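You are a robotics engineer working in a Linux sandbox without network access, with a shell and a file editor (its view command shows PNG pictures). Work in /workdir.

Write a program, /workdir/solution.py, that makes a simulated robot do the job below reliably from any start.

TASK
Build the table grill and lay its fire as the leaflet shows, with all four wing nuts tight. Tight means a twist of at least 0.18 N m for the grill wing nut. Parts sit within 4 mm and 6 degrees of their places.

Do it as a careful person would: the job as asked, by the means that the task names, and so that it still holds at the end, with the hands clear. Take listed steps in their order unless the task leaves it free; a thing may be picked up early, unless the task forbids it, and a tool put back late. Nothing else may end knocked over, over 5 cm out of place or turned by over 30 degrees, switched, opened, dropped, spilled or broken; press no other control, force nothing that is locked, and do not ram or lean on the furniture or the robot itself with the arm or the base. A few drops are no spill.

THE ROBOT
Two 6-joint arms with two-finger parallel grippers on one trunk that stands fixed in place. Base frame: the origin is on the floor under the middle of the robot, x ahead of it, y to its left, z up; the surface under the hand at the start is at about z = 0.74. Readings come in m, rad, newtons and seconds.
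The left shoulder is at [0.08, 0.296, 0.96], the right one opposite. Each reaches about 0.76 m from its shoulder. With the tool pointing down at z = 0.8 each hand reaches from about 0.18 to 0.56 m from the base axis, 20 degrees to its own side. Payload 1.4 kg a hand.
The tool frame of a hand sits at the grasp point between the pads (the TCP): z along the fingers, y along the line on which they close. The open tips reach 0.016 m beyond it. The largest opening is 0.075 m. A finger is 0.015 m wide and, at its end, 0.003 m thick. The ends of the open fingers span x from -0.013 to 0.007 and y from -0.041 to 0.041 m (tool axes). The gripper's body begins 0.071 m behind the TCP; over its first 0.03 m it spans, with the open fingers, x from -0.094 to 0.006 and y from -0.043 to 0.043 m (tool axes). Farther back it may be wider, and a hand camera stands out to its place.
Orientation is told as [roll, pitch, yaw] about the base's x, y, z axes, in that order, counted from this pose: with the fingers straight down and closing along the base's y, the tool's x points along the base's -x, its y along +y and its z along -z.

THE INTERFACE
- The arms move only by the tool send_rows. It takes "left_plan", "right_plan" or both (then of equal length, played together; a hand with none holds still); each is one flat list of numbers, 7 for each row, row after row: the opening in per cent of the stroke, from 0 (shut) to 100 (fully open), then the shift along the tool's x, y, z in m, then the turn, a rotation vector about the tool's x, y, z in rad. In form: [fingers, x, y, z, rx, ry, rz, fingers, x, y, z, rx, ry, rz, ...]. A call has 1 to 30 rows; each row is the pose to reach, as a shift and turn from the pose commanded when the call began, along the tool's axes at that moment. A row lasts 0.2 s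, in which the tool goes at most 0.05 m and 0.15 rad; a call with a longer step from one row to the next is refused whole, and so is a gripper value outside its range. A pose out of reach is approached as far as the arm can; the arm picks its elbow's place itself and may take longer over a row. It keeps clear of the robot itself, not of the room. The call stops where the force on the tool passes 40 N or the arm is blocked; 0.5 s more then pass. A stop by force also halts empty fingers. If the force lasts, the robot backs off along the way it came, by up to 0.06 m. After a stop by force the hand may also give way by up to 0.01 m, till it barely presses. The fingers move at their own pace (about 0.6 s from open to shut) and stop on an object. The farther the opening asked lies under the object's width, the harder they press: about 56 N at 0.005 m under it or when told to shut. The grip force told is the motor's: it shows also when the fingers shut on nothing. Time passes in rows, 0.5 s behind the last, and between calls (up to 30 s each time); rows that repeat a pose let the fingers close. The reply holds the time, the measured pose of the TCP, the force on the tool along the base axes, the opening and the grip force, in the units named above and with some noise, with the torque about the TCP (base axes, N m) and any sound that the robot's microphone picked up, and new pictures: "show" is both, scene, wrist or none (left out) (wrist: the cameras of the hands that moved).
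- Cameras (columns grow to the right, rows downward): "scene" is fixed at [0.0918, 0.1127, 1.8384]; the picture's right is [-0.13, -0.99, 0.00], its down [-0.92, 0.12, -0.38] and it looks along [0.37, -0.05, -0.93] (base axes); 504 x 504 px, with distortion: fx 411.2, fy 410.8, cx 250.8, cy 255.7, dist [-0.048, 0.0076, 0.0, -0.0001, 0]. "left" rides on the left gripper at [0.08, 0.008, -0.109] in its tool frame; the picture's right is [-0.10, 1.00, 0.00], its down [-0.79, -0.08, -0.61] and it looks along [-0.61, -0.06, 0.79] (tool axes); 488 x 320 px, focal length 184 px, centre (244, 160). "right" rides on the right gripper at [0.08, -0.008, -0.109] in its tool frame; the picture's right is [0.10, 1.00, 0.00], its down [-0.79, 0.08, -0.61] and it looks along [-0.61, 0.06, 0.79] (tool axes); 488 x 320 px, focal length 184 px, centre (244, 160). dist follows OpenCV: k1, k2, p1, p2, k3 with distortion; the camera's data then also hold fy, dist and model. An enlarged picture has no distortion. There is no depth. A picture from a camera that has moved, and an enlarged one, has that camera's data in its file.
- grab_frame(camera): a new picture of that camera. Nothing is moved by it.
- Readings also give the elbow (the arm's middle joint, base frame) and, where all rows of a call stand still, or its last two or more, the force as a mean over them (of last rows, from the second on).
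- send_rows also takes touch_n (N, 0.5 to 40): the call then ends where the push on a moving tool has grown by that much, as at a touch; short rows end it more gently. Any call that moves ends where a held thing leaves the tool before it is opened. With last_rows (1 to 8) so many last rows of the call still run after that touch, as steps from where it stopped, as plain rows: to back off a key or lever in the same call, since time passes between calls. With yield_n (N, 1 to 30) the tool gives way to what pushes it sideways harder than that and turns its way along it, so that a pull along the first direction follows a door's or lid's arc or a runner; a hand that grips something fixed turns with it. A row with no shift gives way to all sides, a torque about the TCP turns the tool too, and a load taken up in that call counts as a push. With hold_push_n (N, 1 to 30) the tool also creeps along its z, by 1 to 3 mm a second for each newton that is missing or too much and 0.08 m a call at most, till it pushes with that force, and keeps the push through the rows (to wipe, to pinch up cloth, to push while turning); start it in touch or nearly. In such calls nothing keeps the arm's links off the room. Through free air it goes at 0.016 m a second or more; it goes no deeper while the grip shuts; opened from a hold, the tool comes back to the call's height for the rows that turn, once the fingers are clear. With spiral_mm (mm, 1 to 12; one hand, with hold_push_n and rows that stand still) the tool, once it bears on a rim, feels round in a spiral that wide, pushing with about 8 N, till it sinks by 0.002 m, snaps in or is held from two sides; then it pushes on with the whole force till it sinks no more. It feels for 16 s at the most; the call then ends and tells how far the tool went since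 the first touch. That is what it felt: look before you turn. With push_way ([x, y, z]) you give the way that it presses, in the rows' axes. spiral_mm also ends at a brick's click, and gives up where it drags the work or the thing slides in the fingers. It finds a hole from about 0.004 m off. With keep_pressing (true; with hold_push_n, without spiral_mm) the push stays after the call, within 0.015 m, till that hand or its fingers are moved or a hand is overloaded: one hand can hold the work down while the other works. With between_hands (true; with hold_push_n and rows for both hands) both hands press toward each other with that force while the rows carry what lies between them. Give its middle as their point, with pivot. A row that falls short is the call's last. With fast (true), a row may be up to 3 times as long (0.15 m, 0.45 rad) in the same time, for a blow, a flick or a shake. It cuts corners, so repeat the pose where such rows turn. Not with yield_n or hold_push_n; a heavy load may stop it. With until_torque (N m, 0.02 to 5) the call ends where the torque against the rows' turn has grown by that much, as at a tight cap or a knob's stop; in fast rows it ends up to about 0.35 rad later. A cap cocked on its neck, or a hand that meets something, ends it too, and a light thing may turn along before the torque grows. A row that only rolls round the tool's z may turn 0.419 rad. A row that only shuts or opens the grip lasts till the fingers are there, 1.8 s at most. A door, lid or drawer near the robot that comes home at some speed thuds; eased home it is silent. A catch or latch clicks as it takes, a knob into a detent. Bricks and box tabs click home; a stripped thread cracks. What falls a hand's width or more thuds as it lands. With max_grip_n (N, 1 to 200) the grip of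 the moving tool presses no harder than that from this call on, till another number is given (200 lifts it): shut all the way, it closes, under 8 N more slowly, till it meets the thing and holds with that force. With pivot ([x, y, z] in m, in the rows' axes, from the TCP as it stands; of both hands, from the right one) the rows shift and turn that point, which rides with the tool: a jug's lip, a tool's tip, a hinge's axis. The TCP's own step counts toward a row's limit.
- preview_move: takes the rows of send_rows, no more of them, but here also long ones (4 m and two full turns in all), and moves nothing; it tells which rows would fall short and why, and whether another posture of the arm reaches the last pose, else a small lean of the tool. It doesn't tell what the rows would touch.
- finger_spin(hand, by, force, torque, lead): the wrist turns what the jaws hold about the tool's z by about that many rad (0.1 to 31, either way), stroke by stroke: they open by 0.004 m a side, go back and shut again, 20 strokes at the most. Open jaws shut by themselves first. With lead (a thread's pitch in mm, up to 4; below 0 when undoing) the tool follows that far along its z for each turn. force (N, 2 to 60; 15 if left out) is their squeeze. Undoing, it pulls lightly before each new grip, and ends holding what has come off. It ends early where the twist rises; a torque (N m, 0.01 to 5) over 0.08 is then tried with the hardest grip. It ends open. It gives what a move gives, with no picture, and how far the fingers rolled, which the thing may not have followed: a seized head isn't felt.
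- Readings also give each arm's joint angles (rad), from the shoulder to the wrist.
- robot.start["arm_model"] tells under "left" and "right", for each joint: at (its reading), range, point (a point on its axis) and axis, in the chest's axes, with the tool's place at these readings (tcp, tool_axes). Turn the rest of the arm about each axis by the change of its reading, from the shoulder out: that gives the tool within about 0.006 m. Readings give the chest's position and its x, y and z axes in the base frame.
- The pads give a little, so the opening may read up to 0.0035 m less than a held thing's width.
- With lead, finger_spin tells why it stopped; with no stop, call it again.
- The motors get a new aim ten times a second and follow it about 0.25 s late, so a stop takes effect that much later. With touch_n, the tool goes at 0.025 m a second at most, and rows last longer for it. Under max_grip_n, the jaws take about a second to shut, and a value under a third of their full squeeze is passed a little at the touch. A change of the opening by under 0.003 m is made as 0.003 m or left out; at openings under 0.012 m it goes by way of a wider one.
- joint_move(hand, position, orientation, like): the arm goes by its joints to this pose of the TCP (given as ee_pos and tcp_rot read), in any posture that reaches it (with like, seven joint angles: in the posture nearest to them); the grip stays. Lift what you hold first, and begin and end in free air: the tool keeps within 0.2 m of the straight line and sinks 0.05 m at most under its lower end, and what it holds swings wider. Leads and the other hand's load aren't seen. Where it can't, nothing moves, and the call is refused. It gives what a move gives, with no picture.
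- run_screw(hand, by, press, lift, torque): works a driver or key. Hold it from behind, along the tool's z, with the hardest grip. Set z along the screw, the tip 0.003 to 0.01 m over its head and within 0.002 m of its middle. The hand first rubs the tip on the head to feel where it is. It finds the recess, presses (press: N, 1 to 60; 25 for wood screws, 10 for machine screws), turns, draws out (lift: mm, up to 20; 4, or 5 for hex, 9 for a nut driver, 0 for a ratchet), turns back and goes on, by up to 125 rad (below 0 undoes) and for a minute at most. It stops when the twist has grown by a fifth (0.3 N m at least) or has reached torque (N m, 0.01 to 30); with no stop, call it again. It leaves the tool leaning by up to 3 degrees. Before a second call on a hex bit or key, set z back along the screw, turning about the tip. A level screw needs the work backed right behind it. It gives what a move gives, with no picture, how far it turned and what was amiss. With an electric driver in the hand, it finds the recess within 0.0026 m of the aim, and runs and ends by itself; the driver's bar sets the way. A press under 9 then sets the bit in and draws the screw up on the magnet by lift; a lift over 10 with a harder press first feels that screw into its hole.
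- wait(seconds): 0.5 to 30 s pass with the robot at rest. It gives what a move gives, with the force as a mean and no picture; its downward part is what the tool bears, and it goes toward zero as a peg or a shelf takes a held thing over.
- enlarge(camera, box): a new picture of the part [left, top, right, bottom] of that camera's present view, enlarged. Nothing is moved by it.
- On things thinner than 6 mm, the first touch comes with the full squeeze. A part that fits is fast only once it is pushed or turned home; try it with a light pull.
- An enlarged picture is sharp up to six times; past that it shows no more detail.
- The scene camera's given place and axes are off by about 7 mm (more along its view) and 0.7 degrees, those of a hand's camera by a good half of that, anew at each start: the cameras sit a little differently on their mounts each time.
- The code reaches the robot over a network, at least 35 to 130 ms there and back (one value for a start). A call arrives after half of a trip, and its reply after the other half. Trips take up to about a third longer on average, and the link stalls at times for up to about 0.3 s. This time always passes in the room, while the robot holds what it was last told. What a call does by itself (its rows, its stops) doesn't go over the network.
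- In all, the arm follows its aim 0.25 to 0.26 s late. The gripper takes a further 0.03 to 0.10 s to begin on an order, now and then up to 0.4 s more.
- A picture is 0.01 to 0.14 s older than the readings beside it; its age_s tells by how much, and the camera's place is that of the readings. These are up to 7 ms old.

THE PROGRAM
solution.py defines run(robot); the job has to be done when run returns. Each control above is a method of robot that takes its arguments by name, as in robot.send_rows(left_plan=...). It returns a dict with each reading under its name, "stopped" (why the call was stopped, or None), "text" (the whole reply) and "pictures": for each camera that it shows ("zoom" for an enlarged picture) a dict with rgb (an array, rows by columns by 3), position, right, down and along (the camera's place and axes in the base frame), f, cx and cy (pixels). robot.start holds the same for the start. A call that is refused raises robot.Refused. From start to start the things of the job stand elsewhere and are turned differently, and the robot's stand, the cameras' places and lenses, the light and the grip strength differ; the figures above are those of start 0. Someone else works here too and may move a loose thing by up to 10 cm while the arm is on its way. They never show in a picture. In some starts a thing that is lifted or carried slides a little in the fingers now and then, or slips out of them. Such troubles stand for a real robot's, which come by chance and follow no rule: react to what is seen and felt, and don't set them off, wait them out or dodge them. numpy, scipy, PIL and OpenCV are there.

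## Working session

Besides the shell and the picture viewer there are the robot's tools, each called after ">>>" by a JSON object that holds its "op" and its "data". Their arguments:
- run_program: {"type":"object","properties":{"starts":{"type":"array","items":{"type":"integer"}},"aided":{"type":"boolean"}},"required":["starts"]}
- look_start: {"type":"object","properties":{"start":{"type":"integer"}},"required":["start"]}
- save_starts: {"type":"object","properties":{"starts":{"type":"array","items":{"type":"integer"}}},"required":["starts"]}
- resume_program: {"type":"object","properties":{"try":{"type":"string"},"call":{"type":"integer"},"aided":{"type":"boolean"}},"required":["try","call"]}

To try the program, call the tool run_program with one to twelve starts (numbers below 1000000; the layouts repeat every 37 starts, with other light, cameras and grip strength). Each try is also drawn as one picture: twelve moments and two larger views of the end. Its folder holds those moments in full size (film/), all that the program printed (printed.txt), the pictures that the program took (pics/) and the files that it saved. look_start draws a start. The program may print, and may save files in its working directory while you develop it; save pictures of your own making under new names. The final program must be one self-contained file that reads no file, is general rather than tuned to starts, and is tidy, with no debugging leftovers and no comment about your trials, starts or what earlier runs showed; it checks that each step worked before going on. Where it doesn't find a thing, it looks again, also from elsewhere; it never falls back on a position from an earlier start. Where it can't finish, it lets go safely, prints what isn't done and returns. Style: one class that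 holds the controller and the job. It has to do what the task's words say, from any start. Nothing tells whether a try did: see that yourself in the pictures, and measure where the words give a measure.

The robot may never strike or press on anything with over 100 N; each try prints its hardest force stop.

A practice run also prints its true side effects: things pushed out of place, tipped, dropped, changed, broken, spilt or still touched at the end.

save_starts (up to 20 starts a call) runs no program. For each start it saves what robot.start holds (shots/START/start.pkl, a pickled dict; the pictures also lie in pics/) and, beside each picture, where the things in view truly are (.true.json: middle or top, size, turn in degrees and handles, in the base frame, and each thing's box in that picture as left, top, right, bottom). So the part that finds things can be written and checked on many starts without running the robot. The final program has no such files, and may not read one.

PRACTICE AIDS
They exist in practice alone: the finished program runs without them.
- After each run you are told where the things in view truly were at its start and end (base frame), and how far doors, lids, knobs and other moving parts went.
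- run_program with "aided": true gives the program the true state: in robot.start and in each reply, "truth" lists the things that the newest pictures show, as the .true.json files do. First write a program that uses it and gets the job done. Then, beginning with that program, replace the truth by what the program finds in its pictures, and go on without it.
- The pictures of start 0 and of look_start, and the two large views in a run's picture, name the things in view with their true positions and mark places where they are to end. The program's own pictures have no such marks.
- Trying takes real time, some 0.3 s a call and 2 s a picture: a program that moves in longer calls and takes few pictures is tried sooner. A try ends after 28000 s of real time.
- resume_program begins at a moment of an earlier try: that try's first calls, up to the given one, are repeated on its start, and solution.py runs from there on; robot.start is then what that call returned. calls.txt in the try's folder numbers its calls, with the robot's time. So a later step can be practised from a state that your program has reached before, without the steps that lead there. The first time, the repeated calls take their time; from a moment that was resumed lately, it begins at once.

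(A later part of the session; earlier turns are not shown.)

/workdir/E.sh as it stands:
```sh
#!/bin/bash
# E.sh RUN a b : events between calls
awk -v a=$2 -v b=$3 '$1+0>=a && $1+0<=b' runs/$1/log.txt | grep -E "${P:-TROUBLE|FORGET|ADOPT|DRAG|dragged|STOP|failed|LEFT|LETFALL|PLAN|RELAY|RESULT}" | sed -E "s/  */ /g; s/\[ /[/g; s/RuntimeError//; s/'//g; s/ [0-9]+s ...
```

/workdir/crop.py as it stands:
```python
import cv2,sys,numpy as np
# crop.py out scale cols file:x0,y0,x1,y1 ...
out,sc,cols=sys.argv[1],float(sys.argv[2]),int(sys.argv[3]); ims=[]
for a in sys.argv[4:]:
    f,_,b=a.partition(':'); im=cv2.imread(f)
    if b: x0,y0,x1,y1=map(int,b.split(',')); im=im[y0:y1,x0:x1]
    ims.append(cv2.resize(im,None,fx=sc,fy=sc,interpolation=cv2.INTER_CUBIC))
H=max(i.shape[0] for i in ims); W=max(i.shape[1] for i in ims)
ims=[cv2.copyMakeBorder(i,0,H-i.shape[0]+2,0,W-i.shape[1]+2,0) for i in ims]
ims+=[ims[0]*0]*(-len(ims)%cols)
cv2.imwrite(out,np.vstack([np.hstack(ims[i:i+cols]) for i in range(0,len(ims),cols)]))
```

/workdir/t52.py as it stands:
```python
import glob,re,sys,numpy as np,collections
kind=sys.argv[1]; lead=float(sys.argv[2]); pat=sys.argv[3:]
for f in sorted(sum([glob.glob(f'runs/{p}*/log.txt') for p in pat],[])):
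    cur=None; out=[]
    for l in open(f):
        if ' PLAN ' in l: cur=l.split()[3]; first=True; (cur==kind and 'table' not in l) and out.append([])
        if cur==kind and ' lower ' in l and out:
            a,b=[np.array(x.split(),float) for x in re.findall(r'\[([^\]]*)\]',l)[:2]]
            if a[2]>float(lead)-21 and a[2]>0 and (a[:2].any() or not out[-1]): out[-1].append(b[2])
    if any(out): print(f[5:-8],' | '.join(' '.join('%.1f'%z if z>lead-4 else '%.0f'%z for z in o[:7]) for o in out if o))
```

View /workdir/v/b.jpg

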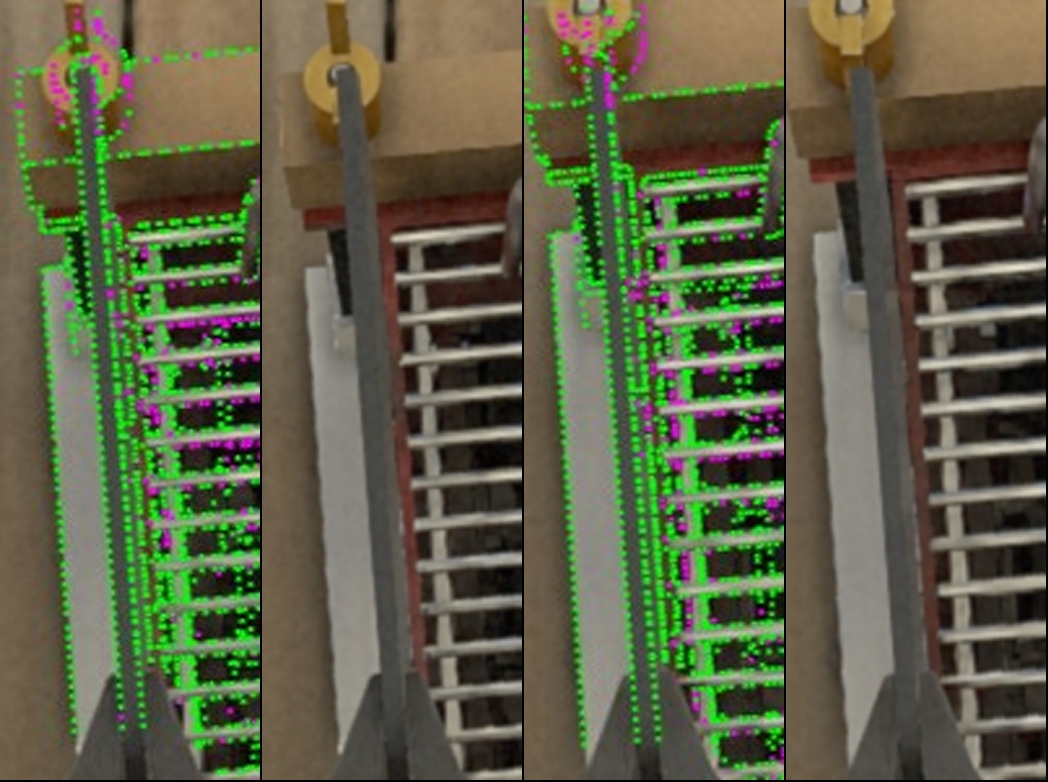

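```bash
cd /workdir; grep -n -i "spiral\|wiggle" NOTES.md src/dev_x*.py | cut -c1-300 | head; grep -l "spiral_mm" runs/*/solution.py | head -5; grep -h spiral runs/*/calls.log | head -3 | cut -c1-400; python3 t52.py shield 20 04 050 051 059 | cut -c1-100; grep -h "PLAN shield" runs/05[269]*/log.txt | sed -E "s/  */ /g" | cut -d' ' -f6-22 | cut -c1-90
```

```text
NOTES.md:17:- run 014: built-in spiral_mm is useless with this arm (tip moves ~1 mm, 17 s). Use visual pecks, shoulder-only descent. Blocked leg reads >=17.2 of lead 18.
runs/014_start0/solution.py
runs/014_start1/solution.py
104 133.9 send_rows {'left_plan': 2, 'hold_push_n': 10, 'spiral_mm': 4, 'push_way': [0.516557481208695, -0.0002785533826113082, 0.856252469202479]} None [-2.6, 4.2, 8.8] [-0.02, -0.09, -0.07] 0.0151 55.7 ["left joints allow a turn about the tool's z of: [2.793, -1.396]", 'the left tool went since the first touch: [0.0011, 0.0005, -0.0011]']
110 156.5 send_rows {'left_plan': 2, 'hold_push_n': 10, 'spiral_mm': 4, 'push_way': [0.5175130968476978, 0.003137330240995721, 0.8556695341953368]} None [1.3, -2.1, 11.8] [0.12, 0.16, 0.06] 0.0151 56.4 ["left joints allow a turn about the tool's z of: [2.793, -1.396]", 'the left tool went since the first touch: [0.0008, 0.0002, -0.0006]']
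143 204.8 send_rows {'left_plan': 2, 'hold_push_n': 10, 'spiral_mm': 4, 'push_way': [0.22991047421371752, 0.0028156333867684863, 0.9732077096157095]} None [1.4, -3.4, 13.5] [0.3, 0.11, 0.06] 0.0151 56.4 ["left joints allow a turn about the tool's z of: [2.967, -1.222]", 'the left tool went since the first touch: [0.0002, 0.0002, 0.0]']
044_start16 23.9 16
044_start8 18.2 18.2 18.2 16.1 21.5 26.8 27.6
051_start8 23.4 19.8 14
059_start11 23.5 23.2 16.9
059_start12 14
059_start13 23.1 17.1
059_start15 22.3 25.7 24.7 21.4 24.9 24.9 21.9
059_start17 17.0
059_start4 11
059_start9 11
right cost 11.4 seat [ 0. 52.] pad [ 0. 0. 75.] tilt -38 yaws -91 -90
right cost 2.6 seat [ -0. -52.] pad [20. 0. 62.] tilt -15 yaws -89 -89 23
left cost 17.0 seat [ 0. 52.] pad [-24. 0. 75.] tilt -30 yaws 90 90 23
left cost 0.3 seat [ 0. 52.] pad [ 0. 0. 62.] tilt -7 yaws 90 -85
left cost 1.0 seat [ 0. 52.] pad [ 0. 0. 62.] tilt -15 yaws 90 92
right cost 3.2 seat [ -0. -52.] pad [20. 0. 62.] tilt 22 yaws 90 88 23
right cost 4.9 seat [ 0. 52.] pad [ 0. 0. 62.] tilt -37 yaws -90 -70
right cost 1.3 seat [ 0. 52.] pad [ 0. 0. 62.] tilt -15 yaws -89 -86
right cost 2.3 seat [ -0. -52.] pad [ 0. 0. 62.] tilt 23 yaws 90 87
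left cost 5.3 seat [ 0. 52.] pad [-20. 0. 62.] tilt -37 yaws 90 107 23
left cost 6.6 seat [ 0. 52.] pad [-40. 0. 62.] tilt -37 yaws 91 96 23
left cost 10.4 seat [ 0. 52.] pad [ 0. 0. 75.] tilt -22 yaws 90 84
left cost 1.3 seat [ -0. -52.] pad [ 0. 0. 62.] tilt -15 yaws 89 90
left cost 0.7 seat [ -0. -52.] pad [ 0. 0. 62.] tilt -8 yaws 90 82
```

```bash
cd /workdir; export P="PLAN|lower|held|failed|RESULT|STOP|scan"; W=120 N=26 ./E.sh 059_start17 535 800; awk '$1>=596 && $1<=604' runs/059_start17/calls.log | cut -c1-125; awk '$1>=590 && $1<=606' runs/059_start17/log.txt | grep -E "see (plate|bowl|nudge)" | sed -E "s/  */ /g; s/\[ /[/g" | cut -c1-80
```

```text
541 PLAN bowl 34 left cost 8.7 seat [0. 0.] pad [-65 48 28] tilt 22 L 0.18 from [682 533]
557 held [-0.4 -3.6 1. 12 -1.2 9.9] w9.6
585 lower [0. 0. 8.] -> [23 -16 62 -43 -123 -13] F17 
603 STOP stopped in row 13 (left hand): the force on the tool passed its limit at 58 N (the readings are from after the 
607 lower [-3. 3. 12] -> [4.6 -0.6 28 -7. -12 19] F-2 
630 lower [-3. 3. 8.7] -> [-1.9 8.1 28 2.5 -5.9 1.5] F11 
652 lower [-1.8 -2.1 8.3] -> [-0.6 1.7 28 8.2 -21 11] F6 
674 lower [-1.3 -2.8 8.3] -> [0.4 3. 22 54 -17 1.4] F3 
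694 lower [-2. -3. 8.] -> [1. 2. 23 46 -20 -1.1] F2 
715 lower [-2.1 -3. 8. ] -> [0.4 -3.6 28 2.8 -6.2 -1.1] F8 
736 lower [-2.5 -0.3 8.3] -> [-0.3 5.7 25 30 -7.3 -6.5] F2 
757 lower [-2.6 -3. 8. ] -> [1. -1.2 27 13 -30 -1.3] F6 
762 lower [0. 0. 8.] -> [1.5 -1.1 28 12 -29 -4.3] F5 
767 lower [-0. -0. -2.] -> [2. -0.9 28 15 -31 -5.5] F6 
772 lower [-0. -0. -7.] -> [6. -3.2 25 -3. -50 -4.1] F7 
772 set_in failed (the bowl does not go home)
799 lower [0. 0. 8.] -> [-2.5 1.4 4.5 -1.5 19 -1.2] F-3 
599 548.6 send_rows {'left_plan': 3} None [-5.7, 0.8, 9.5] [-0.67, -0.95, -0.09] 0.0096 60.0 ["left joints allow a turn about
600 549.5 joint_move {'hand': 'left'} None [-0.4, -2.4, 9.4] [-0.69, -0.94, -0.19] 0.0096 60.1 []
601 550.7 send_rows {'left_plan': 3} None [2.9, -5.2, 10.0] [-0.71, -0.8, -0.26] 0.0096 60.3 ["left joints allow a turn about
602 552.0 send_rows {'left_plan': 3} None [-1.3, -1.7, 9.5] [-0.77, -0.92, -0.27] 0.0096 60.4 ["left joints allow a turn abou
603 555.1 send_rows {'left_plan': 15} stopped in row 13 (left hand): the force on the tool passed its limit at 58 N (the read
590 541s see bowl 34 0.73 633 [-0.1 -0. -0. 0.6 0.3 -0.7] m0.6
590 541s see plate 10 0.65 1138 [1.5 1.9 0.6 3.8 -0.8 -0.1] m3.0
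591 543s see nudge [24.2 -19.1 25.3] -> [24.5 -17.6 26.5] [-6.4 -26. 53.4 -40.9 
593 545s see nudge [24.1 -17.1 25.9] -> [23.3 -16.9 24.8] [6.3 15.1 -34. 28.1 -1
594 546s see nudge [23.3 -16.9 24.8] -> [24.2 -16.3 23.7] [-2.1 -21.4 48.7 -43.9
598 546s see bowl 34 0.74 635 [-0.1 -0. -0. 0. 0.3 -0.8] m0.5
598 546s see plate 10 0.66 1123 [1.1 1. -0.2 3.7 -1.6 -0.6] m0.9
599 549s see nudge [24.7 -17.9 23.8] -> [23.1 -17.5 23.2] [5.9 14. -34. 31.3 -19
601 551s see nudge [23.4 -17.3 23.4] -> [23.9 -16.7 23.2] [-2.5 -18.5 39.4 -33.9
602 552s see nudge [23.9 -16.7 23.2] -> [24.1 -16.2 23.6] [-1.6 19.3 -34.9 30.1 
```

```bash
cd /workdir; awk '$1>=553 && $1<=575' runs/059_start17/calls.log | sed -E "s/\[\"left joints.*//; s/'//g; s/left_plan/L/" | cut -c1-125; awk '$1>=556 && $1<=574' runs/059_start17/log.txt | sed -E "s/  */ /g; s/\[ /[/g" | cut -c1-110; R=runs/059_start17/o;  f=$(ls $R | awk -F. '$1>=560 && $1<=575' | head -2 | sed "s|^|$R/|"); python3 crop.py v/b.jpg .6 2 $f
```

```text
553 514.0 send_rows {L: 5} None [-2.2, -0.9, -6.6] [-0.12, 0.24, 0.01] 0.0096 60.0 
558 519.1 send_rows {L: 17} None [-4.8, 1.7, -1.1] [-0.28, 0.02, 0.06] 0.0096 60.1 
559 520.0 joint_move {hand: left} None [-8.7, 3.6, -0.4] [-0.42, -0.18, 0.05] 0.0096 59.7 []
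564 522.7 send_rows {L: 5} None [-1.0, 0.2, 5.5] [-0.52, -0.38, -0.11] 0.0096 60.4 
569 524.9 send_rows {L: 3} None [-11.5, 5.1, 4.2] [-0.59, -0.58, -0.07] 0.0096 60.3 
570 525.8 joint_move {hand: left} None [-3.1, 0.2, 6.5] [-0.59, -0.5, -0.05] 0.0096 60.0 []
571 527.0 send_rows {L: 3} None [0.5, -2.7, 6.1] [-0.52, -0.42, -0.06] 0.0096 59.9 
572 528.3 send_rows {L: 3} None [-4.6, 2.6, 6.1] [-0.6, -0.58, -0.1] 0.0096 60.0 
557 514s see bowl 34 0.75 655 [0.2 -0.3 -0.1 2.4 -0.7 4.3] m0.6
557 514s held [-0.4 -3.6 1. 12.1 -1.2 9.9] w9.6
563 520s see bowl 34 0.71 653 [-1. -0.1 -1. -2.3 23.1 0.6] m0.3
563 520s see plate 10 0.68 923 [1.5 -0.7 0.1 -1.3 -1. 2.2] m0.6
563 520s see leg 19 0.54 108 [0.3 0.1 -0.4 7.3 22.5 0.2] m2.2
563 520s see leg 20 0.83 28 [-0.5 0.1 0.3 -0.3 -0.9 -0.7] m0.6
563 520s see leg 21 0.00 0 [0. 0. 0. 0. 0. 0.] m0.0
563 520s see leg 22 0.77 96 [0.2 0. -0. -0.1 -3.2 2.5] m0.3
568 523s see bowl 34 0.72 653 [-0.3 -0.1 0.1 -1.9 2.8 -1.7] m1.8
568 523s see plate 10 0.70 967 [-0.6 0. -1.1 0.5 1.2 -1.8] m1.3
568 523s see leg 19 0.71 109 [-0.4 0.6 0.5 2. 9.1 -1.5] m1.8
568 523s see leg 20 0.79 35 [0. 0. -0.1 0. 0.3 -0. ] m0.1
568 523s see leg 21 0.00 0 [0. 0. 0. 0. 0. 0.] m0.0
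568 523s see leg 22 0.79 118 [0. 0. -0.3 0.8 -0.7 4.7] m0.5
569 525s see nudge [15.2 -18.3 26.6] -> [16.1 -15.6 26.5] [-1.7 0.7 5.6 -3.5 17.4 2.1]
571 527s see nudge [17.1 -16.1 26.8] -> [17.7 -13.6 24.8] [-1.9 -4.6 22.8 -20.3 15.4 4.2]
572 528s see nudge [17.7 -13.6 24.8] -> [17.4 -12.9 25.4] [-2.3 15.6 -28.7 27.5 6.1 6.4]
```

View /workdir/v/b.jpg

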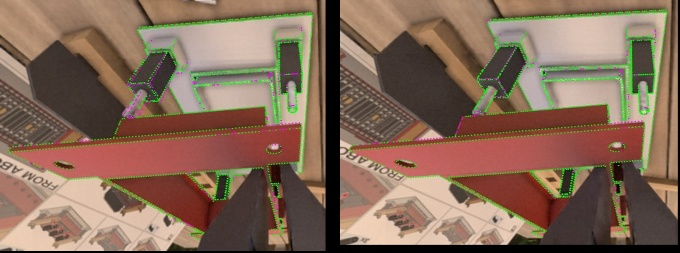

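```bash
cd /workdir && ls && wc -l src/*.py && cat src/8_work.py
```

```text
C.sh
E.sh
L.sh
__pycache__
b1.py
b2.py
b3.py
b4.py
b5.py
b6.py
b7.py
bench.py
cal0.pkl
cal2.pkl
cal4.pkl
cal5.pkl
cand
closeups.py
crop.py
cu.pkl
dev.py
dev2.py
e1.py
e10.py
e11.py
e12.py
e13.py
e14.py
e15.py
e2.py
e20.py
e21.py
e22.py
e23.py
e24.py
e25.py
e26.py
e3.py
e4.py
e5.py
e6.py
e7.py
e8.py
e9.py
ed.py
ev.sh
geo.py
kin.py
lay
ld.py
lg.sh
lib.py
mk.py
mont.py
parfit.py
parts.py
pics
plan.pkl
runs
shots
solution.py
src
start0
t1.py
t10.py
t11.py
t12.py
t13.py
t14.py
t15.py
t16.py
t17.py
t18.py
t19.py
t2.py
t20.py
t21.py
t22.py
t23.py
t24.py
t25.py
t26.py
t27.py
t28.py
t29.py
t3.py
t30.py
t31.py
t32.py
t33.py
t34.py
t35.py
t4.py
t40.py
t41.py
t42.py
t43.py
t44.py
t45.py
t46.py
t47.py
t48.py
t49.py
t5.py
t50.py
t51.py
t52.py
t53.py
t54.py
t55.py
t56.py
t57.py
t58.py
t59.py
t6.py
t60.py
t7.py
t8.py
t9.py
v
viz.py
   191 src/1_geometry.py
   150 src/2_parts.py
   313 src/3_vision.py
   193 src/4_arm.py
   412 src/5_job.py
   211 src/6_find.py
   260 src/7_plan.py
   523 src/8_work.py
   137 src/dev_base.py
     5 src/dev_cal.py
     4 src/dev_show.py
    23 src/dev_x1.py
    23 src/dev_x10.py
    29 src/dev_x11.py
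    21 src/dev_x12.py
    19 src/dev_x13.py
    21 src/dev_x14.py
    19 src/dev_x2.py
     3 src/dev_x3.py
    20 src/dev_x4.py
    18 src/dev_x5.py
    15 src/dev_x6.py
    27 src/dev_x7.py
     3 src/dev_x8.py
    12 src/dev_x9.py
  2652 total
    # ------------------------------------------------------------ taking and setting

    def approach(self, plan, heights):
        """Bring the fingers to a part by these heights, looking at it on the way."""
        arm, part = plan.arm, plan.part
        planned = self.where(part)
        self.open_to(arm, plan.opening)
        self.tried.append((arm, planned @ plan.take))
        self.travel(arm, raised(planned @ plan.take, heights[0] + HOVER / 2))
        for height in (*heights, None):
            stand = part.parent if part.parent is not self.plate else None
            view = self.picture_of(arm.camera, self.corners(part, stand or part), 0.01 + (height or 0))
            if part.parent:
                self.measure(view, part.parent, least=0.45, wide=True)
            fit = self.measure(view, part, wide=True)
            if fit.score < SEEN and len(fit.points) > HIDDEN:
                self.forget(part)
                raise RuntimeError(f"the {part.kind} is not where it was")
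            if norm(self.corners(part) - apply(planned, part.body.box)).max() > 0.016 and height:
                raise RuntimeError(f"the {part.kind} lies elsewhere than planned")
            if height is not None:
                tool = raised(self.where(part) @ plan.take, height)
                self.move(arm, tool, 0.5 if height else 0.3)
            if height:
                self.settle(arm, tool, JAWS, 0.003 if height > 0.02 else 0.0018, 0.3)

    def close_in(self, arm, tool, within):
        """Bring the open fingers, which are round a part, exactly to their pose."""
        self.settle(arm, tool, JAWS, within, tries=3)
        self.settle(arm, tool, JAWS, 0.003, tries=3)
        if self.miss(arm, tool, JAWS, 0.7) > 0.004:
            raise RuntimeError(f"the {arm.name} hand does not get into place")

    def grasp(self, plan, squeeze):
        arm, part = plan.arm, plan.part
        plan.origin = self.where(part)
        self.close_in(arm, plan.origin @ plan.take, 0.0014)
        actual = inv(self.where(arm.tool)) @ plan.origin
        self.set_fingers(arm, 0, max_grip_n=squeeze)
        wedge = 0.03 * norm(rotvec(inv(plan.take) @ plan.hold))
        if not max(plan.width - 0.0045, 0.0008) < arm.width < plan.width + wedge + 0.003:
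            self.unsettle(part, arm.camera)
            raise RuntimeError(f"the fingers missed the {part.kind}")
        # The pads centre the part and square it up; along them it stays where it was.
        slide = unstep(pose(-PAD) @ actual @ plan.hold @ pose(PAD)) * (1, 0, 1, 0, 1, 0)
        place = pose(PAD) @ step(slide) @ pose(-PAD) @ inv(plan.hold)
        self.put(part, arm.tool, place, spread_of((1.2, 0.6, 1), (40, 60, 25)), inv(place) @ pose(PAD))
        arm.held, arm.plan, arm.empty_bias = part, plan, arm.bias

    def draw_up(self, arm, level, forces):
        """Draw the held part up its stand, with one of these forces after the other, till the tool is at a level."""
        start = self.where(arm.tool)
        for force in forces:
            self.move(arm, raised(start, level - start[2, 3]), 0.25, learn=0, force=force)
            if self.where(arm.tool)[2, 3] > level - 0.001:
                return
        raise RuntimeError(f"the {arm.held.kind} sticks in its stand")

    def take(self, plan):
        """Grip a part and lift it.

        One that is taken aslant from a stand would jam there, so it is held lightly and pressed upright till it is
        nearly out.
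        """
        arm, part, squeeze = plan.arm, plan.part, KINDS[plan.part.kind].squeeze
        stood = part.parent not in (None, self.plate)
        across = self.where(part)[:3, 1] * np.sign((plan.take - plan.hold)[1, 2].round(3))
        lightly = stood and across.any()
        self.approach(plan, (0.022, 0.0) if plan.opening > plan.width + 0.015 else (0.026, 0.014, 0.0))
        self.grasp(plan, 15 if lightly else squeeze)
        part.seat, level = None, self.where(arm.tool)[2, 3]
        if lightly:
            upright = across * min(0.18 * self.reply[f"{arm.name}_grip_force"], 4)
            self.draw_up(arm, level + 0.015, [UP * 0.4 * n + upright * (1 + 0.4 * np.sin(2 * n)) for n in range(20)])
            self.drive(arm, [arm.joints.q], learn=0)
            self.set_fingers(arm, 0, max_grip_n=squeeze)
        if stood:
            self.draw_up(arm, level + 0.025, [UP * (1 + 1.5 * n) + across * 0.5 * n * (n % 2) for n in range(14)])
        self.withdraw(arm, 0.02 if stood else HOVER, learn=0.8)
        self.see_held(self.picture_of(arm.camera, self.corners(part)), arm)

    def see_held(self, view, arm):
        """Measure the part in an arm's fingers, in which it may have swung round or slid down. Gives the fit."""
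        part, slid = arm.held, arm.width < arm.plan.width - 0.0045
        fit = self.measure(view, part, wide=True)
        if slid or fit.score < 0.45 and len(fit.points) > HIDDEN:
            places = [pose(PAD, (0, swing, 0)) @ pose(-PAD) @ part.place for swing in np.arange(-5, 6) * 0.25]
            places += [part.place @ flat(0, 0, -drop) for drop in np.arange(0.005, part.body.high[2] / 2, 0.005)]
            fit.score, arm.plan.width = self.best_of(view, part, places, spread_of(2, 60)).score, arm.width
        return fit

    def drag(self, plan):
        """Draw a part over the table with the shut fingers behind one of its upper edges, and find it again."""
        arm, part = plan.arm, plan.part
        self.approach(plan, (0.006,))
        tool, way = raised(part.place @ plan.take, -HOOK), plan.shift / norm(plan.shift)
        goal = pose(plan.shift + way * HOOK / 2) @ tool
        stopped = self.move(arm, tool, 0.15, learn=0, force=-UP * plan.press / 2)
        for pull in (0.5, 2, 4):
            if not stopped and (goal - self.where(arm.tool))[:3, 3] @ way > 0.008:
                stopped = self.move(arm, goal, 0.15, learn=0, force=way * pull + (0.4 * way - UP) * plan.press)
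        self.drive(arm, [arm.joints.q], learn=0)
        before, part.place = part.place, flat(*(self.where(arm.tool) - tool)[:2, 3], 0) @ part.place
        self.withdraw(arm, 0.03)
        self.forget(part, False)
        self.search([part.kind], True)
        if any(norm((other.place - before)[:2, 3]) < 0.004 for other in self.loose(part.kind)):
            raise RuntimeError(f"the {part.kind} does not follow the fingers")

    def withdraw(self, arm, height=0.04, learn=0.3):
        """Lift the hand or, if it is caught, draw it back along its fingers."""
        tool = self.where(arm.tool)
        if self.move(arm, self.lifted(arm, tool, tool[2, 3] + height), 0.35, learn=learn):
            self.move(arm, tool @ pose((0, 0, -height)), 0.2, learn=0)

    def steer(self, arm, seat, shift):
        """The tool's pose at which the held part has this shift from its seat."""
        return pose(shift) @ self.goal(arm.held.kind, seat) @ inv(arm.held.place)

    def sight(self, arm, seat):
        """Measure the held part and what it is to meet in one view. Tells whether the grill was seen."""
        part = arm.held
        view = self.picture_of(arm.camera, self.corners(part, self.plate))
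        fit = self.see_held(view, arm)
        seen = self.measure(view, self.plate, least=0.45, wide=True).score > 0.45
        seen |= any([self.measure(view, guide).score > 0.6 for guide in self.guides(part.kind, seat)])
        # The shield's own hand sees it only on edge.
        for camera in (self.arms[arm.side > 0].camera, self.scene) if part.kind == "shield" else ():
            view = self.picture_of(camera, self.corners(part, self.plate), 0.015, zoom=5)
            if self.measure(view, self.plate, least=0.45, wide=True).score > 0.45:
                if self.see_held(view, arm).score > SEEN:
                    return seen
        if fit.score < 0.4 and len(fit.points) > HIDDEN:
            raise RuntimeError(f"the {part.kind} is not seen in the fingers")
        return seen

    def offset(self, arm, seat):
        """The held part's step from its seat, in the axes of the room."""
        goal, actual = self.goal(arm.held.kind, seat), self.where(arm.held)
        return np.r_[(actual - goal)[:3, 3], rotvec(actual @ inv(goal))]

    def hover(self, plan, shift):
        """Line the held part up at this shift from its seat."""
        arm, part = plan.arm, plan.part
        foot = apply(part.place, part.body.box[:4])
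        self.move(arm, self.steer(arm, plan.seat, shift), speed=0.3)
        for _ in range(2):
            self.sight(arm, plan.seat)
            if self.settle(arm, self.steer(arm, plan.seat, shift), foot, KINDS[part.kind].play * MM, 0.3, 3):
                break

    def lower(self, plan, shift, speed=0.1):
        """Lower the held part toward this shift from its seat. Gives the step from the seat that is then seen."""
        self.move(plan.arm, self.steer(plan.arm, plan.seat, shift), speed, learn=0)
        swing = plan.part.body.high[:2].max() * np.array([60, 350, 60])  # a long part gives way where it lands
        self.doubt(plan.part, spread_of((0.2, 0, 0.2), swing), inv(plan.part.place) @ pose(PAD))
        self.sight(plan.arm, plan.seat)
        return self.offset(plan.arm, plan.seat)

    def enter(self, plan):
        """Bring the held part into what guides it; each try that lands beside it teaches the next its aim.

        A leg that lands on its socket's rim also shows by how much its distance from the camera is misjudged.
        """
        part, this = plan.part, KINDS[plan.part.kind]
        lead = touch = this.lead * MM
        aside, error, foot = np.zeros(2), np.zeros(3), this.body.box[:4]
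        for attempt in range(10):
            self.hover(plan, error + (*aside, touch + 0.004 + 0.02 * this.body.high[0]))
            offset = self.lower(plan, error + (*aside, touch - this.push * MM))
            off = apply(inv(pose(error) @ self.goal(part.kind, plan.seat)) @ self.where(part), foot) - foot
            lined_up = abs(off[:, :2]).max() < this.play * MM
            inside = off[:, 2].max() < lead - 0.0022 or lined_up and off[:, 2].min() < lead - 0.003
            if inside and (this.guided or norm(offset[:2]) < 0.0015 + 0.0002 * attempt):
                return offset
            if offset[2] > lead + 0.012 and attempt:
                break
            touch = np.clip(offset[2], lead, lead + 0.004)
            dither = 0.0002 * min(attempt, 5) * np.array([np.cos(2.4 * attempt), np.sin(2.4 * attempt)])
            aside = np.clip(aside - 0.6 * (offset[:2] - error[:2] - dither), -0.003, 0.003)
            if part.kind == "leg" and offset[2] < lead + 0.0025:
                ray = (self.where(part) - self.where(plan.arm.camera))[:3, 3]
                error = 0.8 * (offset[2] - lead) * ray / ray[2]
        raise RuntimeError(f"the {part.kind} does not go in")

    def set_in(self, plan):
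        """Carry the held part to its seat and set it down there."""
        arm, name = plan.arm, plan.part.kind
        above = UP * (KINDS[name].lead * MM + 0.02)
        self.tried.append((arm, self.goal(name, plan.seat) @ plan.hold))
        self.travel(arm, self.steer(arm, plan.seat, above))
        if not self.sight(arm, plan.seat):
            self.find_plate()
            self.travel(arm, self.steer(arm, plan.seat, above))
        offset, rest = self.enter(plan), THREAD if name == "nut" else 0
        if offset[2] > rest + 0.02:
            offset = self.lower(plan, UP * (rest + 0.008), 0.2)
        for depth, over in ((0.002, 0.0015), (0.007, 0.0015), (0.014, 0.002), (0.025, 0.003)):
            if offset[2] > rest + over and norm(offset[:2]) < 0.0035:
                offset = self.lower(plan, UP * (rest - depth), 0.12)
        if abs(offset[2] - rest) > 0.003 or norm(offset[:2]) > 0.0035:
            raise RuntimeError(f"the {name} does not go home")

    def let_go(self, arm, parent):
        """End any push and open the fingers; the part is then thought to stay on this parent where it is."""
        part = arm.held
        self.put(part, parent, inv(self.where(parent)) @ self.where(part), spread_of(1.2, (15, 15, 30)))
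        arm.held, arm.bias = None, arm.empty_bias
        self.drive(arm, [arm.joints.q], learn=0)
        self.set_fingers(arm, arm.plan.release)

    def set_down(self, arm, spot, rest=np.eye(4)):
        """Put the held part down on a spot in this rest; from one that only leans, it tips upright."""
        part = arm.held
        self.travel(arm, raised(spot @ rest @ inv(part.place), 0.025))
        self.look(arm.camera, part)
        self.move(arm, raised(spot @ rest @ inv(part.place), -0.005), speed=0.15, learn=0)
        self.let_go(arm, None)
        found = part.place @ inv(rest)
        self.lay(part, flat(*found[:2, 3], spot[2, 3], yaw_of(found)) @ (rest if rest[2, 2] < 0.5 else np.eye(4)))
        self.withdraw(arm)

    def put_aside(self, arm):
        """Set the held part down on the free spot that its grip reaches best, or else where it was taken."""
        part, cloud = arm.held, self.foreseen(arm.held)
        spots = [turn for spot in islice(self.free_spots(part), 100) for turn in turns_of(part.kind, spot)]
        for part.place in (part.place, inv(arm.plan.hold)):
            tools = np.reshape(spots, (-1, 4, 4)) @ inv(part.place)
            costs = self.strain(arm, tools, 0.025)
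            for i in np.argsort(costs)[:300]:
                if costs[i] < np.inf and hand_clearance(tools[i], arm.plan.release, cloud) > 0.001:
                    return self.set_down(arm, spots[i])
        self.set_down(arm, arm.plan.origin)

    def leave(self, plan):
        """Let go of a part on its seat, and see that it sits there."""
        arm, part = plan.arm, plan.part
        self.let_go(arm, self.plate)
        part.seat, part.turned, part.tight = plan.seat, 0.0, False
        part.place = flat(*part.place[:2, 3], plan.seat[2, 3] + THREAD * (part.kind == "nut"), yaw_of(part.place))
        self.withdraw(arm)
        if not self.sitting(arm, [part]):
            self.inspect([part])

    def sitting(self, arm, parts):
        """Those of these parts that a hand's camera clearly sees on their seats."""
        view = self.picture_of(arm.camera, self.corners(*parts, self.plate))
        self.measure(view, self.plate, least=0.45, wide=True)
        for part in parts:
            part.score = self.measure(view, part, wide=True).score
        return [part for part in parts if part.score > 0.62 and not self.astray(part)]

    def astray(self, part):
        """Whether a part is farther from its seat than it may be, with a margin for the error of seeing."""
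        off = inv(self.goal(part.kind, part.seat)) @ self.where(part)
        centre, turn = part.body.box.mean(0), rotvec(off) * (1, 1, part.kind not in ("nut", "lighter"))
        shift = apply(off, centre) - centre
        if part.kind == "nut":
            shift[2] = max(shift[2] - THREAD, 0)
        return norm(shift) > 0.0032 or norm(turn) > 0.085

    def inspect(self, parts):
        """Look at seated parts from above; one that is off its seat, or gone, counts as loose again."""
        for distance in (0.22, 0.27):
            arm = parts and self.visit(self.corners(*parts).mean(0), distance)
            if arm:
                good = self.sitting(arm, parts)
                parts = [part for part in parts if part not in good]
        for part in parts:
            if part.score < 0.45:
                self.forget(part)
            elif self.astray(part):
                part.seat = None
            else:
                continue
            raise RuntimeError(f"the {part.kind} does not sit in its place")

    # ------------------------------------------------------------ the wing nuts

    def widest_stroke(self, nut):
        """The arm, the tilt and the first and last yaw with which a hand can turn a nut farthest."""
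        centre, cloud, choices = apply(self.where(nut), NUT_GRIP), self.cloud(nut), []
        cloud = cloud[cloud[:, 2] > centre[2] - 0.008]
        for arm in self.arms:
            yaws = np.arctan2(*(centre - arm.foot[:3, 3])[1::-1]) + np.arange(2.4, -2.4, -0.1)
            for tilt in np.arange(0, 0.7, 0.11):
                tools = np.array([tool_pose(centre, yaw, tilt) @ pose(-PAD) for yaw in yaws])
                reached = (leeway(self.posture(arm, tools)) > 0.04) & (leeway(self.posture(arm, raised(tools, 0.02))) > 0)
                free = [fits and hand_clearance(tool, 0.046, cloud) > 0.004 for fits, tool in zip(reached, tools)]
                for first, last in np.flatnonzero(np.diff([False, *free, False])).reshape(-1, 2):
                    span = yaws[first] - yaws[last - 1]
                    spare = max(span - 3.5, 0) / 2
                    choices.append((min(span, 3.5) - tilt, arm, tilt, yaws[first] - spare, yaws[last - 1] + spare))
        if not choices:
            raise RuntimeError("a wing nut cannot be reached")
        return max(choices, key=lambda choice: choice[0])[1:]

    def twist(self, arm, nut, tilt, first, last, lift=0.0, speed=1.0, **options):
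        """Turn the tool about a nut's stud from one yaw to another."""
        centre = apply(self.where(nut), NUT_GRIP) + UP * lift
        tools = [tool_pose(centre, yaw, tilt) @ pose(-PAD) for yaw in np.linspace(first, last, 25)[1:]]
        return self.drive(arm, self.posture(arm, np.array(tools)), speed, learn=0, **options)

    def hand_yaw(self, arm, near):
        T = self.where(arm.tool)
        return near + wrap(np.arctan2(-T[0, 1], T[1, 1]) - near)

    def find_wings(self, arm, nut):
        """See how a nut stands on its stud."""
        view = self.picture_of(arm.camera, self.corners(nut), 0.045)
        self.measure(view, self.plate, least=0.45)
        self.put(nut, self.plate, flat(*nut.place[:3, 3], yaw_of(nut.place)), spread_of(0.8, (10, 10, 80)))
        if self.measure(view, nut).score < 0.6:
            places = [nut.place @ flat(0, 0, 0, turn) for turn in np.arange(8) * PI / 8]
            if self.best_of(view, nut, places, spread_of(1.5, (0, 0, 120))).score < SEEN:
                self.withdraw(arm, 0.025)
                self.inspect([nut])
                raise RuntimeError("a wing nut was lost from sight")

    def stroke(self, arm, nut, tilt, first, last):
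        """Turn the gripped nut on. Tells whether it has come tight."""
        quick = nut.turned + first - last < TURNS - 2
        stopped = self.twist(arm, nut, tilt, first, last, -0.001, 2.8 if quick else 0.8, fast=quick, until_torque=0.22)
        for _ in range(8 if stopped else 0):
            yaw = self.hand_yaw(arm, (first + last) / 2)
            if yaw < last + 0.05:
                break
            self.twist(arm, nut, tilt, yaw, yaw - 0.12, speed=0.4)
            if self.reply[f"{arm.name}_ft_torque"][2] > TIGHT:
                return True
        return False

    def tighten(self, nut):
        """Turn a nut down its thread, stroke by stroke, till it bears the twist."""
        arm, tilt, top, bottom = self.widest_stroke(nut)
        yaw = None
        for _ in range(70):
            # The pads take the hub or the wings' tips, whichever lets the stroke begin sooner.
            wings = yaw_of(self.where(nut))
            quarters = np.floor((top + 0.2 - wings) / (PI / 2))
            first = min(wings + quarters * PI / 2, top)
            last = max(bottom, first - PI if top - first < 0.5 else top - 0.15 - PI)
            arm.opening = 0.048
            if yaw is None:
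                self.travel(arm, raised(tool_pose(apply(self.where(nut), NUT_GRIP), first, tilt) @ pose(-PAD), 0.02))
            else:
                self.twist(arm, nut, tilt, yaw, first, 0.003, 2.8, fast=True)
            self.find_wings(arm, nut)
            grip = tool_pose(apply(self.where(nut), NUT_GRIP), first, tilt) @ pose(-PAD)
            if yaw is None:
                self.settle(arm, raised(grip, 0.02), JAWS, 0.003, 0.3)
            self.move(arm, grip, speed=0.4)
            self.close_in(arm, grip, 0.0024 if nut.turned else 0.0014)
            self.set_fingers(arm, 0, max_grip_n=200)
            first = self.hand_yaw(arm, first)
            tight = self.stroke(arm, nut, tilt, first, last)
            yaw = self.hand_yaw(arm, (first + last) / 2)
            nut.turned += first - yaw
            nut.place = nut.place @ flat(0, 0, (yaw - first) / (2 * PI) * MM, yaw - first)
            arm.opening = 0.048
            self.drive(arm, [arm.joints.q], learn=0)
            if tight:
                self.withdraw(arm, 0.025)
                self.find_wings(arm, nut)
                if nut.place[2, 3] < nut.seat[2, 3] + 0.002:
                    nut.tight = True
                    return
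                yaw = None
        raise RuntimeError("a wing nut does not come tight")

    # ------------------------------------------------------------ the job

    def prepare(self):
        """Find the things and learn the errors of the arms and the cameras."""
        self.survey(list(self.missing()))
        self.search(["plate"], sweeps=2)
        if not self.plate:
            raise RuntimeError("the foot plate is not found")
        for arm in self.arms:
            self.calibrate(arm)
        for stand in self.all("leg stand") + self.all("shield stand"):
            self.scan(stand.place[:2, 3], list(self.missing()))
        self.search(list(self.missing()))

    def find_pockets(self, bowl):
        """See from near by on which side the bowl has its pockets."""
        arm = self.visit(self.where(bowl)[:3, 3], 0.25) or self.visit(self.where(bowl)[:3, 3], 0.32)
        view = self.picture_of(arm.camera if arm else self.scene, self.corners(bowl), 0.03)
        self.measure(view, bowl, wide=True)
        if self.best_of(view, bowl, [bowl.place, bowl.place @ flat(0, 0, 0, PI)], np.zeros(6)).score < SEEN:
            self.forget(bowl)
            raise RuntimeError("the bowl is not where it was")

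    def give_up_on(self, name):
        """Forget the loose parts of a kind, to find them anew."""
        for part in self.due(name):
            self.forget(part)
        raise RuntimeError(f"no grip brings the {name} to its place")

    def mount(self, plan):
        """Take a part and put it in its place, trying anew from above if it does not go in."""
        self.take(plan)
        for left in range(6 if plan.part.kind == "shield" else 2)[::-1]:
            try:
                self.set_in(plan)
                break
            except RuntimeError:
                if not (left and plan.arm.held):
                    raise
                self.withdraw(plan.arm, KINDS[plan.part.kind].lead * MM + 0.01)
        self.leave(plan)

    def make_room(self):
        """Move a part that could not be gripped with the grill standing beside it. Tells whether there was one."""
        near = [part for name in ORDER[3:-1] for part in self.loose(name)
                if self.drags < 6 and norm((part.place - self.plate.place)[:2, 3]) < 0.21]
        for part in near:
            if not self.plan(part, [part.place], 0, limit=3, others=self.foreseen(part)):
                plan = self.plan(part, [part.place], 0, limit=3)
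                drag = not plan and self.distance(part.place[:3, 3]) < 0.45 and self.plan_drag(part)
                self.drags += bool(plan or drag)
                if plan:
                    self.take(plan)
                    self.put_aside(plan.arm)
                elif drag:
                    self.drag(drag)
                if plan or drag:
                    return True
        return False

    def shift_on(self, name):
        """Bring a loose part to its place or, where no grip does that well, to one from where it goes better."""
        if name == "bowl":
            self.find_pockets(self.loose(name)[0])
        for part in self.loose(name):
            if part.parent is None and part.place[2, 2] < 0.5 and len(KINDS[name].rolls) > 1:
                self.face_up(part)
        plan = self.plan_step(name)
        relay = self.plan_relay(name, plan)
        if not (plan or relay):
            relay = next(filter(None, map(self.plan_turn, self.due(name))), None)
        handy = any(way.cost < 18 - 10 * self.where(way.part)[2, 2] + 2 * self.drags for way in (plan, relay) if way)
        hard = [part for part in self.due(name) if part.parent is None and not handy]
        drag = next(filter(None, map(self.plan_drag, hard)), None)
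        if drag:
            self.drags += 1
            self.drag(drag)
        elif relay:
            self.take(relay)
            self.set_down(relay.arm, relay.spot, relay.rest)
        elif plan:
            self.mount(plan)
            self.drags = 0
        else:
            self.give_up_on(name)

    def advance(self, name):
        """Do the next piece of work in the step for a kind of part. Tells whether the step is done."""
        seated = [part for part in self.all(name) if part.seat is not None]
        slack = [part for part in seated if name == "nut" and not part.tight]
        if slack:
            self.tighten(slack[0])
        elif len(seated) == len(KINDS[name].seats):
            self.inspect(self.all("log") + seated if name == "lighter" else [])
            return True
        elif not self.loose(name):
            self.search([other for other in self.missing() if other.startswith(name)], True, 2)
            if not self.loose(name):
                self.phantoms = []
                raise RuntimeError(f"the {name} is not found")
        elif seated or name != "leg" or not self.make_room():
            self.shift_on(name)
            self.tried = []
        return False

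    def recover(self):
        """After a trouble: free the hands, lift them clear, and look for what has gone astray."""
        for arm in self.arms:
            if arm.held:
                self.withdraw(arm, 0.02)
                self.put_aside(arm)
            elif not arm.parked:
                self.set_fingers(arm, max(arm.opening, arm.width + 0.01))
                self.withdraw(arm, 0.03)
        self.search([name for name, _ in self.clues], True)

    def build(self):
        """Work through the leaflet. Gives the steps that are not done."""
        left, troubles, troubled, ready = ORDER, 0, False, False
        for _ in range(150):
            try:
                if troubled:
                    self.recover()
                troubled = False
                if not ready:
                    self.prepare()
                    ready = True
                # A step whose part has left its seat again is taken up anew.
                undone = [name for name in ORDER if name in left or self.loose(name) or name in self.missing()]
                if self.advance(undone[0]):
                    left, troubles = undone[1:], 0
            except (RuntimeError, ValueError, self.robot.Refused) as trouble:
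                print(f"Trouble: {trouble}")
                troubles, troubled = troubles + 1, True
            if not left or troubles > 12:
                break
        return left

    def finish(self):
        """Set down what a hand may still hold, and take both hands clear."""
        for arm, action in product(self.arms, (self.put_aside, self.park)):
            try:
                if arm.held or action == self.park:
                    action(arm)
            except (RuntimeError, ValueError, self.robot.Refused) as trouble:
                print(f"Trouble: {trouble}")


def run(robot):
    builder = GrillBuilder(robot)
    left = builder.build()
    builder.finish()
    print(f"Not done: {', '.join(left)}." if left else "The grill is built and its fire is laid.")
```

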